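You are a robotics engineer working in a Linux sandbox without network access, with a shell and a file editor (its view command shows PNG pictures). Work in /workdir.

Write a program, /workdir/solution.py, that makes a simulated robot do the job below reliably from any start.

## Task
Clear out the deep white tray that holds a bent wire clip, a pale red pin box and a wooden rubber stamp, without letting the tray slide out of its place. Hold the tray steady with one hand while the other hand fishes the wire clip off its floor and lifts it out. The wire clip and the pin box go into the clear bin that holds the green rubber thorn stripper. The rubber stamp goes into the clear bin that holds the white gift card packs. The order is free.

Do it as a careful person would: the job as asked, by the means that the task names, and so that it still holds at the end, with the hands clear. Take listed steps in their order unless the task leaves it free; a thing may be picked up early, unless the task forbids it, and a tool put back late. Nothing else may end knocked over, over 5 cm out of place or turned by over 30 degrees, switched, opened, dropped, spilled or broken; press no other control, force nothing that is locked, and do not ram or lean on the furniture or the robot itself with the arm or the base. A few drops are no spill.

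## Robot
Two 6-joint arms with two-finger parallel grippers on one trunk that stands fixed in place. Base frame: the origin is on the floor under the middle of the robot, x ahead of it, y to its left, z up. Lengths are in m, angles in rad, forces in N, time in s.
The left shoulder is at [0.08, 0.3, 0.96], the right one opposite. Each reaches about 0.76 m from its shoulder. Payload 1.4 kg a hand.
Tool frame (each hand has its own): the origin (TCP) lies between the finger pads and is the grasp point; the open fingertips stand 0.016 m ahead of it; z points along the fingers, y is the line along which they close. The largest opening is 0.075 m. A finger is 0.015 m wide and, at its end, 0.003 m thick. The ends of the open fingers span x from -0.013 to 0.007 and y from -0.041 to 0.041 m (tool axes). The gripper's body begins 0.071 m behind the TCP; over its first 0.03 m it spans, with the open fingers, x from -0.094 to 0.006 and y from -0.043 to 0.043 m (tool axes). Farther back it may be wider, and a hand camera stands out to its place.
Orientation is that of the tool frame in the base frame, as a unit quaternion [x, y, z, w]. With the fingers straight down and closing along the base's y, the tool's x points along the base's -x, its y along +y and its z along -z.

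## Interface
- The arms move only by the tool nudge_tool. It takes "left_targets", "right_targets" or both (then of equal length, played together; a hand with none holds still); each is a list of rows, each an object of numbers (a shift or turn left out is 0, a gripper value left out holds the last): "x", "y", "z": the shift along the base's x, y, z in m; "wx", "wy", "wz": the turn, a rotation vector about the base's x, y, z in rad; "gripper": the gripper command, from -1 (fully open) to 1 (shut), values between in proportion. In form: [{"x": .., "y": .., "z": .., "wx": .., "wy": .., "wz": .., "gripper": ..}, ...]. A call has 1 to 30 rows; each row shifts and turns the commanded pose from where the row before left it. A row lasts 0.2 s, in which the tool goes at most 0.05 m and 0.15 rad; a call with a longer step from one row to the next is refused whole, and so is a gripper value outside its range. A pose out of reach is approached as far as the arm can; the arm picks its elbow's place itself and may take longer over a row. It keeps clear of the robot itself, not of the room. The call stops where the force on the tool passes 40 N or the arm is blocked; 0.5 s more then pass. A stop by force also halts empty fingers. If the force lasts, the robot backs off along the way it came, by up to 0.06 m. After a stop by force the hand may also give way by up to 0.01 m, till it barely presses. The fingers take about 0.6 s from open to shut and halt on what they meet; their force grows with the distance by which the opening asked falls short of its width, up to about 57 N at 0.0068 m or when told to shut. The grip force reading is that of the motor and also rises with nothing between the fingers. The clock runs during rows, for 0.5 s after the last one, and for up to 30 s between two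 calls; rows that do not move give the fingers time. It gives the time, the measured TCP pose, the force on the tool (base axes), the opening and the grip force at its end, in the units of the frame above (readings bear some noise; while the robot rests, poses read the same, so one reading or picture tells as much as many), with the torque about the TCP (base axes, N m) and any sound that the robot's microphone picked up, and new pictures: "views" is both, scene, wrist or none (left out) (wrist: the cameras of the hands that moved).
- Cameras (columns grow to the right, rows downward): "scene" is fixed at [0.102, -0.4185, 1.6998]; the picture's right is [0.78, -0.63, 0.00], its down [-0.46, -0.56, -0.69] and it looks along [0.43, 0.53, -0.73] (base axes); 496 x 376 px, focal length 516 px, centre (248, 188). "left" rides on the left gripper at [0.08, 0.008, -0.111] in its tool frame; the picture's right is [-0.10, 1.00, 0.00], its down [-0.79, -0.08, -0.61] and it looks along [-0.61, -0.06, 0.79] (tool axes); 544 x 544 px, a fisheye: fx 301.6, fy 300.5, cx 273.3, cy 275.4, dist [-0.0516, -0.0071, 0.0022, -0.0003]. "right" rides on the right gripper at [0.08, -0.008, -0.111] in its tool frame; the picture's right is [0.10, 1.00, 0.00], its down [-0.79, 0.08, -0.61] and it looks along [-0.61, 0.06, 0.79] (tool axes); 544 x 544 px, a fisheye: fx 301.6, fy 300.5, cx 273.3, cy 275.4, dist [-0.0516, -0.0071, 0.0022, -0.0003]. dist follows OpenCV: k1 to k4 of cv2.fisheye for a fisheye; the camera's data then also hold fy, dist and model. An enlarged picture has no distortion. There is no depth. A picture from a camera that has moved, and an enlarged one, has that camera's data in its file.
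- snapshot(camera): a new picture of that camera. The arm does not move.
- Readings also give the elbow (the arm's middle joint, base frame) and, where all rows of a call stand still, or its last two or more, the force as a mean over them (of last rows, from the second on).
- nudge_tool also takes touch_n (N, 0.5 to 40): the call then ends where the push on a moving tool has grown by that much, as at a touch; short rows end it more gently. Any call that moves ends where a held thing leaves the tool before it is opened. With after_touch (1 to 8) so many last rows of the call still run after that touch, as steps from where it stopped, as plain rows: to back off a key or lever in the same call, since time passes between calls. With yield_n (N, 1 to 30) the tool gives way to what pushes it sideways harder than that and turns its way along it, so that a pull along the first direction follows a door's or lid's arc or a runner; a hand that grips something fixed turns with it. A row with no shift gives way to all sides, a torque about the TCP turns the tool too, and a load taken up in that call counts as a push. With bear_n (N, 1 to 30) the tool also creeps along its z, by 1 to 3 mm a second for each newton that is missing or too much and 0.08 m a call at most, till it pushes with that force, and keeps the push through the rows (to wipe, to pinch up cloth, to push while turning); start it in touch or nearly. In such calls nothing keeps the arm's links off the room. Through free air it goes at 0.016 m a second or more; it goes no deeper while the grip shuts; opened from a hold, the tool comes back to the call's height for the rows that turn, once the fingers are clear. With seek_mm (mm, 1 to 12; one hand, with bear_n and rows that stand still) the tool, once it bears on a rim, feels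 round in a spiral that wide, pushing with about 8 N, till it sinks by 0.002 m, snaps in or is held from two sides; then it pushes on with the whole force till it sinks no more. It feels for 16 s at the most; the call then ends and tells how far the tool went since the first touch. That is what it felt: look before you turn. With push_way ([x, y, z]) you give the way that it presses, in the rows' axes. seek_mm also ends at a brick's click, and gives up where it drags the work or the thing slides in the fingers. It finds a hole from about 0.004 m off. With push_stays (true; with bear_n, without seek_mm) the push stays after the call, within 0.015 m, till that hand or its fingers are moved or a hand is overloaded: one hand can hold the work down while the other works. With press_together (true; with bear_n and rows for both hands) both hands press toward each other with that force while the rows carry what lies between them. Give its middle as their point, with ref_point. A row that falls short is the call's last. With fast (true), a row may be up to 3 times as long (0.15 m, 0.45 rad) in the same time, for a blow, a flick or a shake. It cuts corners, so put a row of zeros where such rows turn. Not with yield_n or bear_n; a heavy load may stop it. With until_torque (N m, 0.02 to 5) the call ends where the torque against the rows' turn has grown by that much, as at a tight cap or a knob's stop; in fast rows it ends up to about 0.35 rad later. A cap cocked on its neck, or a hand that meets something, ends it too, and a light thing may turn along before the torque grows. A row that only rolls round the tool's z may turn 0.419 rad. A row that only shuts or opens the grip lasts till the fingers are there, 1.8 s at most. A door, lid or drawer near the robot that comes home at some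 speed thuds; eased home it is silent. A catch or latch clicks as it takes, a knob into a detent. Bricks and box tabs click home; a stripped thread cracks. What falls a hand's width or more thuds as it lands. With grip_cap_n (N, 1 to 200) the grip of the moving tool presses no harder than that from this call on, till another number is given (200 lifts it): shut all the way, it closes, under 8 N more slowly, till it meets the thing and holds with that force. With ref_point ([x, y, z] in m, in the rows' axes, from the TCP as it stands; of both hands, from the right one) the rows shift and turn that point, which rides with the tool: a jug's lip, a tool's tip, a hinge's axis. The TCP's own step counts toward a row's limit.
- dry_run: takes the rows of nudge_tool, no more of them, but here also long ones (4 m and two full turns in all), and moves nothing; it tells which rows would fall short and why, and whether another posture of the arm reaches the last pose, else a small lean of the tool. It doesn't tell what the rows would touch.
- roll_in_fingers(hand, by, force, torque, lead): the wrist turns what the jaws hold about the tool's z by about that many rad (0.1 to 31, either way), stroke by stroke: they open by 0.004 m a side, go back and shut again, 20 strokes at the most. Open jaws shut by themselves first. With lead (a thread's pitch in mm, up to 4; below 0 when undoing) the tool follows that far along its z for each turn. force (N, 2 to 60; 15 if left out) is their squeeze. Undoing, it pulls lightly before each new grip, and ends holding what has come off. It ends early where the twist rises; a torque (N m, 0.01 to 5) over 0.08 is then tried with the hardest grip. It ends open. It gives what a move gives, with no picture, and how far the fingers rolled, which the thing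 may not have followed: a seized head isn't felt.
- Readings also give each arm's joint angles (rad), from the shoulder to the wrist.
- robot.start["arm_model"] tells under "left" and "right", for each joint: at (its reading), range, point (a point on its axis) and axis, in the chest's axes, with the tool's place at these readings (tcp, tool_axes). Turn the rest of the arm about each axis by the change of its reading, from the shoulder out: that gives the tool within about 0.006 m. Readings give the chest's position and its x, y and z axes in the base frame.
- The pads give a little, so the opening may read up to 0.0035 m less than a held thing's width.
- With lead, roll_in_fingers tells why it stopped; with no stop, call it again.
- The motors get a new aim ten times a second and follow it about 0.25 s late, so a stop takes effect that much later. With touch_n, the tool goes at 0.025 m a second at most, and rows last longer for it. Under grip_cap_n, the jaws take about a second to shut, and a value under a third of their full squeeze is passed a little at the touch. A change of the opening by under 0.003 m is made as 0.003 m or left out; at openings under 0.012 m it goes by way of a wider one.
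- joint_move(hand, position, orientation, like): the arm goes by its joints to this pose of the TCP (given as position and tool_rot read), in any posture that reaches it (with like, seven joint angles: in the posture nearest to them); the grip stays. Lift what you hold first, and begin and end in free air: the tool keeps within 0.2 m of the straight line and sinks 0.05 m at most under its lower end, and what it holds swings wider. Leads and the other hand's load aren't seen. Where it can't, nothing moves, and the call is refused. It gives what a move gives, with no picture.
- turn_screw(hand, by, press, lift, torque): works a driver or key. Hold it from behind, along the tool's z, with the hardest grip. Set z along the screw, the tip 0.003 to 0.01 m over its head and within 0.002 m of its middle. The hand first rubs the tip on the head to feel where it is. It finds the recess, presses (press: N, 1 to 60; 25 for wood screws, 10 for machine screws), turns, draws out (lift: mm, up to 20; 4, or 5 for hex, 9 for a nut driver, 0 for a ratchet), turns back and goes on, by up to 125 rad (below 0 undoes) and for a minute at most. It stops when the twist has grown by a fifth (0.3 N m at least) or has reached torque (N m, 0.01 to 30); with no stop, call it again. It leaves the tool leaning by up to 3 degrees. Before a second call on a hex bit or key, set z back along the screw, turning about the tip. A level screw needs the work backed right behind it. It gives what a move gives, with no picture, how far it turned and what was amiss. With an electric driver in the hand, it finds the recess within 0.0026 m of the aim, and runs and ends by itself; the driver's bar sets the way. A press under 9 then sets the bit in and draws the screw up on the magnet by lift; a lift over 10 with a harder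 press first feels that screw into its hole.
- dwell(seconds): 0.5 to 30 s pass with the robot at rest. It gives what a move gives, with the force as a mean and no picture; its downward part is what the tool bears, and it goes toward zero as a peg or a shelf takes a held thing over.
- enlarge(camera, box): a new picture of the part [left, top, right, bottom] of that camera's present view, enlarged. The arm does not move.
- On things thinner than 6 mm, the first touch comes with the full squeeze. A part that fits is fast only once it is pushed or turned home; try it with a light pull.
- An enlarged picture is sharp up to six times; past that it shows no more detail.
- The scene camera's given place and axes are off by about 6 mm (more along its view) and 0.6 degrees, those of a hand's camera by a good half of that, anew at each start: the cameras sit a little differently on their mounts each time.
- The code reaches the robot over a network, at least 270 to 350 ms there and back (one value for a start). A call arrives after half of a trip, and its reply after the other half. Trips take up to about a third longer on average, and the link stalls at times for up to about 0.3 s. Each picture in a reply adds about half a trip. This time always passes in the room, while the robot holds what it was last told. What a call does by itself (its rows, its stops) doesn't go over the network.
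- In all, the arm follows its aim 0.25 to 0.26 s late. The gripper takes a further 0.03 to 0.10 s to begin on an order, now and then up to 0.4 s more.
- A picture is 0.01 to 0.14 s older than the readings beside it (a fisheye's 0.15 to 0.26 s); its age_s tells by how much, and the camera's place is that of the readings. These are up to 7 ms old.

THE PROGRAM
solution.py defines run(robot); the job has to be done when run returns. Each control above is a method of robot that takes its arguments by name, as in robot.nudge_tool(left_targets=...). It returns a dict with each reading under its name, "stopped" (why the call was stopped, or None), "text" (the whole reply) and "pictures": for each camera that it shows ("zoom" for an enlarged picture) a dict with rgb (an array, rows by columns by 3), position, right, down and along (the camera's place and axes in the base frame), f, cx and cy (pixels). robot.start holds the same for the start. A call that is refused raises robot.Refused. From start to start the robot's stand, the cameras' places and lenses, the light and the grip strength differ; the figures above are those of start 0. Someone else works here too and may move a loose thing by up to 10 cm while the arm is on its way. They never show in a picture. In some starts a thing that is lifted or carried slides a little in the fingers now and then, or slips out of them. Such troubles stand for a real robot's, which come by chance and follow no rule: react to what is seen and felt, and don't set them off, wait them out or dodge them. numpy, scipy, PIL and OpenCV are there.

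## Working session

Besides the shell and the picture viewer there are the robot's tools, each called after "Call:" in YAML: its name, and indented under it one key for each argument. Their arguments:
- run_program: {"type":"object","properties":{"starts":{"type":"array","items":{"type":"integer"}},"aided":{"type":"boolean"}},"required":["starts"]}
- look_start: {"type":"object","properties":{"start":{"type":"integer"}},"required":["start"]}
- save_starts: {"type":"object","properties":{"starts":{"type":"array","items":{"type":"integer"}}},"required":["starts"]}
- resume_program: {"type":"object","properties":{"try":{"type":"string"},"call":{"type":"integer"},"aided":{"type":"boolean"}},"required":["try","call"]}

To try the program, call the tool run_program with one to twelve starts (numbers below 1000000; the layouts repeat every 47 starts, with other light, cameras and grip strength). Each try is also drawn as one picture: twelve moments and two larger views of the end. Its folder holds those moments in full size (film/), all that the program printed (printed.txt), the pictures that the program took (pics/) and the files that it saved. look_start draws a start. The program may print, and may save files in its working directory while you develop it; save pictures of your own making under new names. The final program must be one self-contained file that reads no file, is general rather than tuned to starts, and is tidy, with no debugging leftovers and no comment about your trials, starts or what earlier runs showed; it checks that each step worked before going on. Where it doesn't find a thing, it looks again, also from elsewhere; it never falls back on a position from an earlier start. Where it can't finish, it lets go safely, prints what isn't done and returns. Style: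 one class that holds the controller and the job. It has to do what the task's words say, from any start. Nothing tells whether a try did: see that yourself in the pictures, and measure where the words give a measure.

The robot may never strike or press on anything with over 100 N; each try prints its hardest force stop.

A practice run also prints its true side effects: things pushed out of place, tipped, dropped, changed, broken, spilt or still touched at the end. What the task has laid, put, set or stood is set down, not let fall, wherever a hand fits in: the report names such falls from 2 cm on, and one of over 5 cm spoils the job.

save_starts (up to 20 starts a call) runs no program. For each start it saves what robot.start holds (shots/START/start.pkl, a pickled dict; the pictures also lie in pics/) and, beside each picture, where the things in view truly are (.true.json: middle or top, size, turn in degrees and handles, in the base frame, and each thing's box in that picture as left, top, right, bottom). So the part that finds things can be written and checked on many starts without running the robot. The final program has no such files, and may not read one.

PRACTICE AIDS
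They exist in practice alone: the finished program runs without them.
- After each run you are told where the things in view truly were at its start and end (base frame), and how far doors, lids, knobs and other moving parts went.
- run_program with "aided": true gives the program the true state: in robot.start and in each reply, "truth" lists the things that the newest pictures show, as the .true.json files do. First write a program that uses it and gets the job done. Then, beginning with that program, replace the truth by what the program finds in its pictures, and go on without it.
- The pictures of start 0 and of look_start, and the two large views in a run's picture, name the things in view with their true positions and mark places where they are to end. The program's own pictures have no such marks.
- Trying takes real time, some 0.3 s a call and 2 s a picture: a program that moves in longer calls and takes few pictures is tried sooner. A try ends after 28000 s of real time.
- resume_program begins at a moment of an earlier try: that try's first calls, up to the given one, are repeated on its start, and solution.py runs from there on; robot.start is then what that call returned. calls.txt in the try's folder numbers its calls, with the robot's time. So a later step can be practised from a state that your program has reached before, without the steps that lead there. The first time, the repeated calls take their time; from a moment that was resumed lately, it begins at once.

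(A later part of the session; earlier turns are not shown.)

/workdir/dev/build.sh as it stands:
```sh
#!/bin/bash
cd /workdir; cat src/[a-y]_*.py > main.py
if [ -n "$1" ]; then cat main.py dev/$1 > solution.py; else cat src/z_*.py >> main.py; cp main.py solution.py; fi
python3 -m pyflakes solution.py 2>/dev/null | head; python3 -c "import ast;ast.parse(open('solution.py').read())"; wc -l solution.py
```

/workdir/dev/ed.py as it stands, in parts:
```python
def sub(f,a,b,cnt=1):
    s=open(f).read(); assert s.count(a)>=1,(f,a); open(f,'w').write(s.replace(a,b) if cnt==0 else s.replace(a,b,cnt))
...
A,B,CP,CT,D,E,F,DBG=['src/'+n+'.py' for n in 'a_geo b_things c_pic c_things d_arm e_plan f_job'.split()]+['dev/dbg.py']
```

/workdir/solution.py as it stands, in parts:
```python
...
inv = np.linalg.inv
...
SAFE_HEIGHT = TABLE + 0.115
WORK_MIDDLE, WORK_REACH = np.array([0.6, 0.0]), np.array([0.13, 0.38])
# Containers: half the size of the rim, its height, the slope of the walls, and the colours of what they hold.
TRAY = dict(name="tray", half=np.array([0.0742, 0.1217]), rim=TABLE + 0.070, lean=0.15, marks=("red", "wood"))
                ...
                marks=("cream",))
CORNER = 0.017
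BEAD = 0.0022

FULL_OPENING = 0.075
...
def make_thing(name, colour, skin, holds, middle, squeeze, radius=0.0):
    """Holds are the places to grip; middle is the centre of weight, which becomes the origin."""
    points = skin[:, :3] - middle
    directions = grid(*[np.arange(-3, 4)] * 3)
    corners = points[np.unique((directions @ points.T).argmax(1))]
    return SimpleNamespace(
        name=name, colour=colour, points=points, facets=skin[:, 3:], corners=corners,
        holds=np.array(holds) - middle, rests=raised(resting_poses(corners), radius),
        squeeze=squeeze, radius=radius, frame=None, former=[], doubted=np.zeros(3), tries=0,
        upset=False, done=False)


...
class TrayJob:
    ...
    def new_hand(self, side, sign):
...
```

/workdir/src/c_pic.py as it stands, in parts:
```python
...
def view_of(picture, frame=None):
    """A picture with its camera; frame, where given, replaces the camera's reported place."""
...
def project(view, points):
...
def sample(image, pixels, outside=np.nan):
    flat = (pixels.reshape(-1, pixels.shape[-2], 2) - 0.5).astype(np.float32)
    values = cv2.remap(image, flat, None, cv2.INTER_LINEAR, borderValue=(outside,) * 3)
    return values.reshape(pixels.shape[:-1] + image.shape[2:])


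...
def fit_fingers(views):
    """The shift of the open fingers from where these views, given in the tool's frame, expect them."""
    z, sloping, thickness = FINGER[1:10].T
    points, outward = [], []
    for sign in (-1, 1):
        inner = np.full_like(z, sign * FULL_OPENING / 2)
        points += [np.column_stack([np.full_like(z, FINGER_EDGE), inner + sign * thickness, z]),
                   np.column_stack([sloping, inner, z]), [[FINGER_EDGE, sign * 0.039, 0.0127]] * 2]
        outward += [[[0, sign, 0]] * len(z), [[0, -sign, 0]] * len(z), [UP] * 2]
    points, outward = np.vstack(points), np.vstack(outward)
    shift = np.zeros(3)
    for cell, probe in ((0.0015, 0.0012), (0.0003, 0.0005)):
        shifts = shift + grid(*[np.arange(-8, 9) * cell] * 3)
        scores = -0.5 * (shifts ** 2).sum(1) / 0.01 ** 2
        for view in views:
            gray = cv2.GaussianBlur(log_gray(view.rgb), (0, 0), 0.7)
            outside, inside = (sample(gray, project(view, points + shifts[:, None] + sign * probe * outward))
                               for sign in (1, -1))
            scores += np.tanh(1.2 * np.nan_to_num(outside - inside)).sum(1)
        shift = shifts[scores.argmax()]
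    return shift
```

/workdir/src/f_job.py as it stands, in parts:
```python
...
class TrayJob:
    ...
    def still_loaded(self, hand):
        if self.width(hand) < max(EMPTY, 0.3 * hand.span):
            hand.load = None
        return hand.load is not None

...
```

```bash
cd /workdir; grep -A7 "TEXT.*held thing left" runs/022_start16/log.txt | grep "grip" | cut -c1-100; grep -A220 "DROP rubber" runs/022_start22/log.txt | grep -v "outline\|SETBACK\|look\|survey\|inspect\|fit pin\|fit wire\|tray sc\|settle"  | cut -c1-150 | head -96
```

```text
  grip 0 -> 12.9 0.0 moved [-1.2 -1.4  0. ]
DROP rubber stamp [  32 -124 1068] path 0.18
   TRUTH stamp [ 572. -153. 1048.] -> [570. -92. 938.] -19.0 54
  grip 34 -> 33.9 0.0 moved [0. 0. 0.]
  grip 0 -> 0.0 35.9 moved [0.2 0.  0.7]
fill bin with the gift cards rubber stamp t96 call 39
  grip 0 -> 0.0 36.7 moved [0. 0. 0.]
find rubber stamp bin with the gift cards t129 call 54
   fit rubber stamp [14, 17, 18] n 38818 [ 21 -74 956] yaw -112 lean 0 gap -0 m [57 31 72] 2.1s err [ -9. -11.   6.] y-18 t54
   fit rubber stamp [14, 17, 18] n 30000 [ 27 -71 933] yaw 161 lean 40 gap 0 m [66 87 91] 2.0s err [-7. -6. -1.] y-18 t54
   fit rubber stamp [16, 19, 20, 21] n 22680 [  -3 -249  930] yaw 101 lean 0 gap 0 m [  1  -3  -9 -66] 4.6s err [ -33. -187.    5.] y-18 t54
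transfer right left rubber stamp bin with the gift cards t129 call 54
   grips 18 [ 29 -45 966] h32 t43 o51 w28 c9 | 15 [ 29 -47 968] h27 t40 o56 w32 c11 | 15 [ 29 -50 968] h45 t40 o52 w30 c11 |
   place -22 [ 43   6 924] h42 t22 perch 0 sink 0 lean 11 cl 3 -1
approach right rubber stamp  t129 call 54
   fit rubber stamp [22, 23] n 3960 [ 27 -71 933] yaw 161 lean 40 gap 0 m [77 67] 0.9s err [-7. -6. -1.] y-18 t54
   fit rubber stamp [22, 23, 14, 17, 18] n 1 [ 27 -71 933] yaw 161 lean 40 gap 0 m [78 67 66 88 93] 1.3s err [-7. -6. -1.] y-18 t54
   fit rubber stamp [24, 25] n 3960 [ 27 -71 934] yaw 158 lean 39 gap 0 m [74 58] 0.9s err [-7. -6. -0.] y-18 t54
   fit rubber stamp [24, 25, 22, 23, 14, 17, 18] n 1 [ 27 -71 933] yaw 161 lean 41 gap -0 m [75 59 78 67 66 88 93] 1.7s err [-7. -6. -0.] y-18 t54
   grips 15 [ 29 -48 967] h33 t42 o62 w32 c10 |
pick right rubber stamp  t155 call 60
  grip 62 -> 62.1 0.2 moved [0. 0. 0.]
   TRUTH stamp [570. -92. 938.] -> [572. -83. 919.] -40.0 92
   TRUTH box [540. -44. 924.] -> [541. -36. 924.] 10.0 0
   TEXT ['stopped in row 1 (right hand): the held thing left the tool; the commanded pose is now the measured one']
fill bin with the gift cards rubber stamp t168 call 65
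find rubber stamp bin with the gift cards t202 call 80
   fit rubber stamp [26, 29, 30] n 38818 [ 24 -62 919] yaw 139 lean 0 gap 0 m [66 65 66] 1.8s err [-8. -7.  0.] y-40 t92
   fit rubber stamp [26, 29, 30] n 30000 [ 24 -62 919] yaw 138 lean 0 gap 0 m [66 65 66] 1.6s err [-8. -7.  0.] y-40 t92
   fit rubber stamp [28, 31, 32, 33] n 22680 [  -3 -250  930] yaw 98 lean 0 gap 0 m [  1 -13 -15 -68] 4.3s err [ -35. -197.   24.] y-40 t92
transfer right left rubber stamp bin with the gift cards t202 call 80
   grips
draw_out right left rubber stamp t202 call 80
hold_tray left  t202 call 80
   wall 9 [-72  88 964] h-79 t39
  grip 0 -> 2.9 11.8 moved [-0.1  1.  -3. ]
   fit rubber stamp [35, 36] n 3672 [ 24 -62 919] yaw 139 lean 0 gap 0 m [67 67] 1.0s err [-8. -6.  0.] y-41 t91
   fit rubber stamp [35, 36, 26, 29, 30] n 1 [ 24 -62 919] yaw 139 lean 0 gap 0 m [67 67 66 65 66] 1.3s err [-8. -6.  0.] y-41 t91
   TRUTH stamp [573. -83. 919.] -> [566. -87. 919.] -32.0 91
   TRUTH clip [548.  25. 913.] -> [548.  28. 914.] 90.0 3
   TRUTH box [542. -35. 924.] -> [540. -29. 924.] 5.0 0
  grip 32 -> 31.9 0.1 moved [ 0.1  0.1 -0. ]
find rubber stamp bin with the gift cards t294 call 116
   fit rubber stamp [37, 40, 41] n 38818 [ 19 -66 919] yaw 147 lean 0 gap 0 m [62 74 64] 1.7s err [-9. -5.  0.] y-32 t92
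   fit rubber stamp [37, 40, 41] n 30000 [ 19 -66 919] yaw 147 lean 0 gap 0 m [62 74 64] 1.6s err [-9. -5.  0.] y-32 t92
   fit rubber stamp [39, 42, 43, 44] n 22680 [  -3 -245  930] yaw 147 lean 0 gap 0 m [  1  -1 -12 -76] 3.9s err [ -28. -188.   24.] y-32 t92
transfer right left rubber stamp bin with the gift cards t294 call 116
   grips
draw_out right left rubber stamp t294 call 116
hold_tray left  t294 call 116
   wall 9 [-71  88 964] h-80 t39
  grip 0 -> 2.9 11.3 moved [-2.4  0.5 -1.9]
   fit rubber stamp [46, 47] n 3960 [ 18 -66 919] yaw 147 lean 0 gap 0 m [73 66] 0.9s err [-8. -5.  0.] y-33 t92
   fit rubber stamp [46, 47, 37, 40, 41] n 1 [ 18 -66 919] yaw 147 lean 0 gap 0 m [73 66 62 74 64] 1.2s err [-8. -5.  0.] y-33 t92
   TRUTH stamp [566. -87. 918.] -> [570. -86. 918.] -33.0 91
   TRUTH stamp [570. -86. 918.] -> [573. -85. 919.] -33.0 91
   TRUTH stamp [573. -85. 919.] -> [568. -70. 918.] -43.0 92
   TRUTH clip [549.  28. 913.] -> [549.  33. 913.] 86.0 3
   TRUTH box [541. -29. 924.] -> [541. -23. 924.] 10.0 0
fill bin with the gift cards rubber stamp t345 call 133
  grip 32 -> 31.9 0.0 moved [-0.2 -0.7  0.3]
find rubber stamp bin with the gift cards t385 call 150
   fit rubber stamp [48, 51, 52] n 38818 [ 16 -48 919] yaw 137 lean 0 gap 0 m [70 61 57] 2.1s err [-7. -6.  1.] y-43 t92
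   fit rubber stamp [48, 51, 52] n 30000 [ 16 -48 919] yaw 136 lean 0 gap -0 m [70 61 57] 1.8s err [-7. -6.  1.] y-43 t92
   fit rubber stamp [50, 53, 54, 55] n 22680 [  -5 -242  933] yaw -54 lean 0 gap 0 m [  0 -13 -10 -68] 4.7s err [ -22. -201.   21.] y-43 t92
transfer right left rubber stamp bin with the gift cards t385 call 150
   grips 9 [  6 -58 938] h49 t30 o74 w62 c4 | 7 [  6 -58 929] h61 t29 o75 w65 c4 |
   place -6 [ 39 -15 940] h-20 t31 perch 21 sink 19 lean 1 cl -3 11
approach right rubber stamp  t385 call 150
   fit rubber stamp [56, 57] n 4392 [ 16 -47 919] yaw 136 lean 0 gap 0 m [53 57] 0.8s err [-8. -6.  1.] y-43 t92
   fit rubber stamp [56, 57, 48, 51, 52] n 1 [ 16 -47 919] yaw 136 lean 0 gap 0 m [52 57 70 62 57] 1.1s err [-7. -6.  1.] y-43 t92
   fit rubber stamp [58, 59] n 4368 [ 16 -47 919] yaw 136 lean 0 gap 0 m [51 44] 0.9s err [-8. -6.  1.] y-43 t92
   fit rubber stamp [58, 59, 56, 57, 48, 51, 52] n 1 [ 16 -47 919] yaw 136 lean 0 gap 0 m [50 45 52 57 70 62 57] 1.6s err [-8. -6.  1.] y-43 t92
   grips 6 [  8 -56 931] h47 t31 o69 w62 c1 |
pick right rubber stamp  t411 call 156
  grip 69 -> 69.0 0.0 moved [ 0.8 -0.4 -3.8]
  grip 0 -> 61.2 26.6 moved [ 0.1 -1.9 -0.9]
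   TRUTH stamp [566. -68. 919.] -> [ 569.  -65. 1026.] -44.0 83
   fit rubber stamp [60, 61] n 3000 [  19  -41 1026] yaw 136 lean 12 gap 103 m [23  5] 0.9s err [-7. -6. -0.] y-44 t83
  slid [ 0. -0.  0.] [-0. -0. -0.] w 0.0612
set_down right bin with the gift cards   t428 call 165
   place -6 [ 39 -16 940] h-25 t33 perch 21 sink 10 lean 2 cl -3 10
   TRUTH stamp [ 569.  -65. 1027.] -> [ 610. -251. 1034.] -115.0 82
   fit rubber stamp [63, 64] n 3000 [  55 -218 1038] yaw 66 lean 8 gap 115 m [27 29] 0.9s err [-6.  8.  4.] y-115 t82
  slid [-4.9  0.9 -6.8] [-4.3  4.2  2.1] w 0.0612
   place -9 [ 38 -15 942] h-28 t35 perch 23 sink 2 lean 1 cl -3 6
   TRUTH stamp [ 610. -251. 1033.] -> [ 609. -256. 1027.] -113.0 82
   TRUTH stamp [ 609. -256. 1027.] -> [ 608. -255.  983.] -113.0 87
   TRUTH stamp [ 608. -255.  983.] -> [ 609. -255.  970.] -113.0 88
   TRUTH stamp [ 609. -255.  970.] -> [ 611. -254.  963.] -113.0 87
   TRUTH stamp [ 613. -255.  966.] -> [ 613. -262.  928.] -109.0 111
  grip 75 -> 75.1 0.0 moved [ -7.7  -1.7 -15.3]
find rubber stamp bin with the gift cards t485 call 192
   fit rubber stamp [65, 68, 69] n 38808 [ 12   3 931] yaw -166 lean 0 gap 0 m [ -2 -10  -3] 2.0s err [-63. 235.   8.] y-110 t110
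   fit rubber stamp [67, 70, 71, 72] n 22690 [  59 -231  933] yaw -86 lean 0 gap 0 m [ 45  34 -36  22] 4.1s err [-3.  5. 11.] y-110 t110
fill bin with the thorn stripper wire clip t485 call 192
```

```bash
cd /workdir; sed -i 's/0.3 \* hand.span/0.4 * hand.span/' src/f_job.py; dev/build.sh; python3 - <<'E'
import ast,re,collections
s=open('solution.py').read();t=ast.parse(s)
names=collections.Counter(re.findall(r'[A-Za-z_][A-Za-z_0-9]*',s))
for n in ast.walk(t):
    if isinstance(n,ast.FunctionDef) and names[n.name]<2: print('unused def',n.name)
    if isinstance(n,ast.Name) and isinstance(n.ctx,ast.Store) and names[n.id]<2: print('unused',n.id)
    if isinstance(n,ast.keyword) and n.arg and names[n.arg]<2: print('kw once',n.arg)
for f in ast.walk(t):
    if isinstance(f,ast.FunctionDef):
        st={x.id for x in ast.walk(f) if isinstance(x,ast.Name) and isinstance(x.ctx,ast.Store)}|{a.arg for a in f.args.args}
        ld={x.id for x in ast.walk(f) if isinstance(x,ast.Name) and isinstance(x.ctx,ast.Load)}
        if st-ld-{'_','self'}: print(f.name,st-ld)
E
awk 'length>120{print FNR": "length}' solution.py; grep -n -i "trial\|start [0-9]\|debug\|truth\|run 0" solution.py | head; sed -n '/^class Setback/,/def joints/p' solution.py
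```

```text
1364 solution.py
unused def __init__
kw once borderValue
kw once casting
kw once return_index
kw once default
kw once indexing
353:                trials = steps[:, None] + shrink * draws @ spread.T
354:                trials[:, 0] = steps
355:                scores = 100 * evidence(soft, (trials - origin) @ jacobian.T).mean(-1)
356:                scores -= 0.5 * (trials @ precision * trials).sum(-1)
358:                steps, scores = trials[order, scores.argmax(1)[order]], scores.max(1)[order]
488:            trials = nudged(frames[:, None], steps)
489:            scores = rate(trials.reshape(-1, 4, 4), images, count).reshape(len(frames), -1)
490:            frames = trials[np.arange(len(frames)), scores.argmax(1)]
673:        trials = np.tile(samples, (1, 16, 1)) + steps
674:        scores = rate(trials.reshape(-1, len(spread))).reshape(len(samples), -1)
class Setback(Exception):
    """A step that did not work."""


class TrayJob:
    ROUNDS, ATTEMPTS = 2, 4
    # Spread of the errors of an arm: its joints, its stand (shift, turn), its tool (shift, turn).
    ARM_ERRORS = np.r_[np.radians([1.2, 2.5, 2.8, 3.0, 1.5, 3.0]), [0.009] * 3, np.radians([0.5] * 3),
                       [0.0015] * 3, np.radians([0.5] * 3)]
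    TRAY_ERRORS = np.r_[0.005, 0.005, 0.012, np.radians([0.6, 0.6, 1.5])]
    # How far a thing may shift and turn in the fingers, in the tool's axes.
    SLIDE = np.array([0.008, 0.003, 0.008, 0.12, 0.3, 0.12])
    RELEASE = 0.013
    WALL_OPENING = 0.032
    SEEN = 0.27  # the least support by which the views show a thing

    def __init__(self, robot):
        self.robot, self.state = robot, robot.start
        self.rng = np.random.default_rng(0)
        self.hands = self.left, self.right = self.new_hand("left", 1), self.new_hand("right", -1)
        self.scene = view_of(robot.start["pictures"]["scene"])
        self.containers = [SimpleNamespace(**shape, frame=None, contents=np.zeros((0, 3)), later=None)
                           for shape in (TRAY, TOOL_BIN, CARD_BIN)]
        self.tray, tool_bin, card_bin = self.containers
        self.things = stamp, self.clip, box = rubber_stamp(), wire_clip(), pin_box()
        self.errands = (card_bin, [stamp]), (tool_bin, [self.clip, box])
        self.holder, self.setbacks = None, 0

    def new_hand(self, side, sign):
        start = self.robot.start
        chain = arm_chain(start["arm_model"][side], pose(start["chest position"], np.transpose(start["chest axes"])))
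        tool = pose(start[side + "_position"], Rotation.from_quat(start[side + "_tool_rot"]).as_matrix())
        hand = SimpleNamespace(
            side=side, sign=sign, chain=chain, model=chain, errors=np.zeros(18), cast=None,
            load=None, held=None, span=None,
            covariance=np.diag(self.ARM_ERRORS ** 2), mount=inv(tool) @ view_of(start["pictures"][side]).frame)
        hand.aim = self.joints(hand)
        return hand

    # ------------------------------------------------------------ moving

    def joints(self, hand):
```

```bash
cd /workdir; sed -i 's/\btrials\b/options/g' src/c_pic.py src/c_things.py src/e_plan.py; cat > /tmp/e5.py <<'E'
exec(open('dev/ed.py').read())
sub(F,"self.hands = self.left, self.right = self","self.hands = self")
sub(F,'''class TrayJob:
''','''class TrayJob:
    """Looks, takes one thing to its bin, and looks again, until all are seen where they belong."""

''')
sub(F,"""    RELEASE = 0.013
""","""    RELEASE = 0.013  # the fingers open this much to let go
""")
sub(F,"""            side=side, sign=sign, chain=chain, model=chain, errors=np.zeros(18), cast=None,
            load=None, held=None, span=None,
            covariance=np.diag(self.ARM_ERRORS ** 2), mount=inv(tool) @ view_of(start["pictures"][side]).frame)
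""","""            side=side, sign=sign, load=None, held=None, span=None,
            chain=chain, model=chain, errors=np.zeros(18), covariance=np.diag(self.ARM_ERRORS ** 2),
            mount=inv(tool) @ view_of(start["pictures"][side]).frame, cast=None)
""")
sub(F,'''    def new_hand(self, side, sign):
''','''    def new_hand(self, side, sign):
        """An arm: its chain as the motors read it, the model corrected by what it sees, and its camera's mount."""
''')
sub(CP,"""            outside, inside = (sample(gray, project(view, points + shifts[:, None] + sign * probe * outward))
                               for sign in (1, -1))
            scores += np.tanh(1.2 * np.nan_to_num(outside - inside)).sum(1)
""","""            beside, finger = (sample(gray, project(view, points + shifts[:, None] + sign * probe * outward))
                              for sign in (1, -1))
            scores += np.tanh(1.2 * np.nan_to_num(beside - finger)).sum(1)
""")
sub(A,"""WORK_MIDDLE, WORK_REACH = np.array([0.6, 0.0]), np.array([0.13, 0.38])
""","""WORK_MIDDLE, WORK_REACH = np.array([0.6, 0.0]), np.array([0.13, 0.38])  # the part of the table that is searched
""")
sub(A,"""CORNER = 0.017
BEAD = 0.0022
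""","""CORNER = 0.017  # radius of a rim's corners
BEAD = 0.0022  # half the thickness of a rim
""")
sub(B,'''    """Holds are the places to grip; middle is the centre of weight, which becomes the origin."""
''','''    """Holds are the places to grip; middle is the centre of weight, which becomes the origin.

    A thing is upset from the time that a hand reaches for it until it has been set down.
    """
''')
sub(B,"frame=None, former=[], doubted","frame=None, views=[], former=[], doubted")
sub(F,"frame=None, contents=np.zeros((0, 3)), later=None)","frame=None, views=[], contents=np.zeros((0, 3)), later=None)")
E
python3 /tmp/e5.py; dev/build.sh; awk 'length>120{print FNR": "length}' solution.py; grep -n "self.left\|self.right" solution.py; python3 -c "import solution"; cp -r src src_v6; tail -150 solution.py | head -5
```

```text
1370 solution.py
        """Comes down to just over the thing, looking at it twice on the way.  Gives the final grip."""
        self.travel(hand, grip.tool, opening=grip.opening)
        self.recheck(hand, thing)
        self.settle(hand, raised(grip.tool, max(0.048, self.tray.rim + 0.028 - grip.tool[2, 3])), 0.008)
        self.recheck(hand, thing)
```

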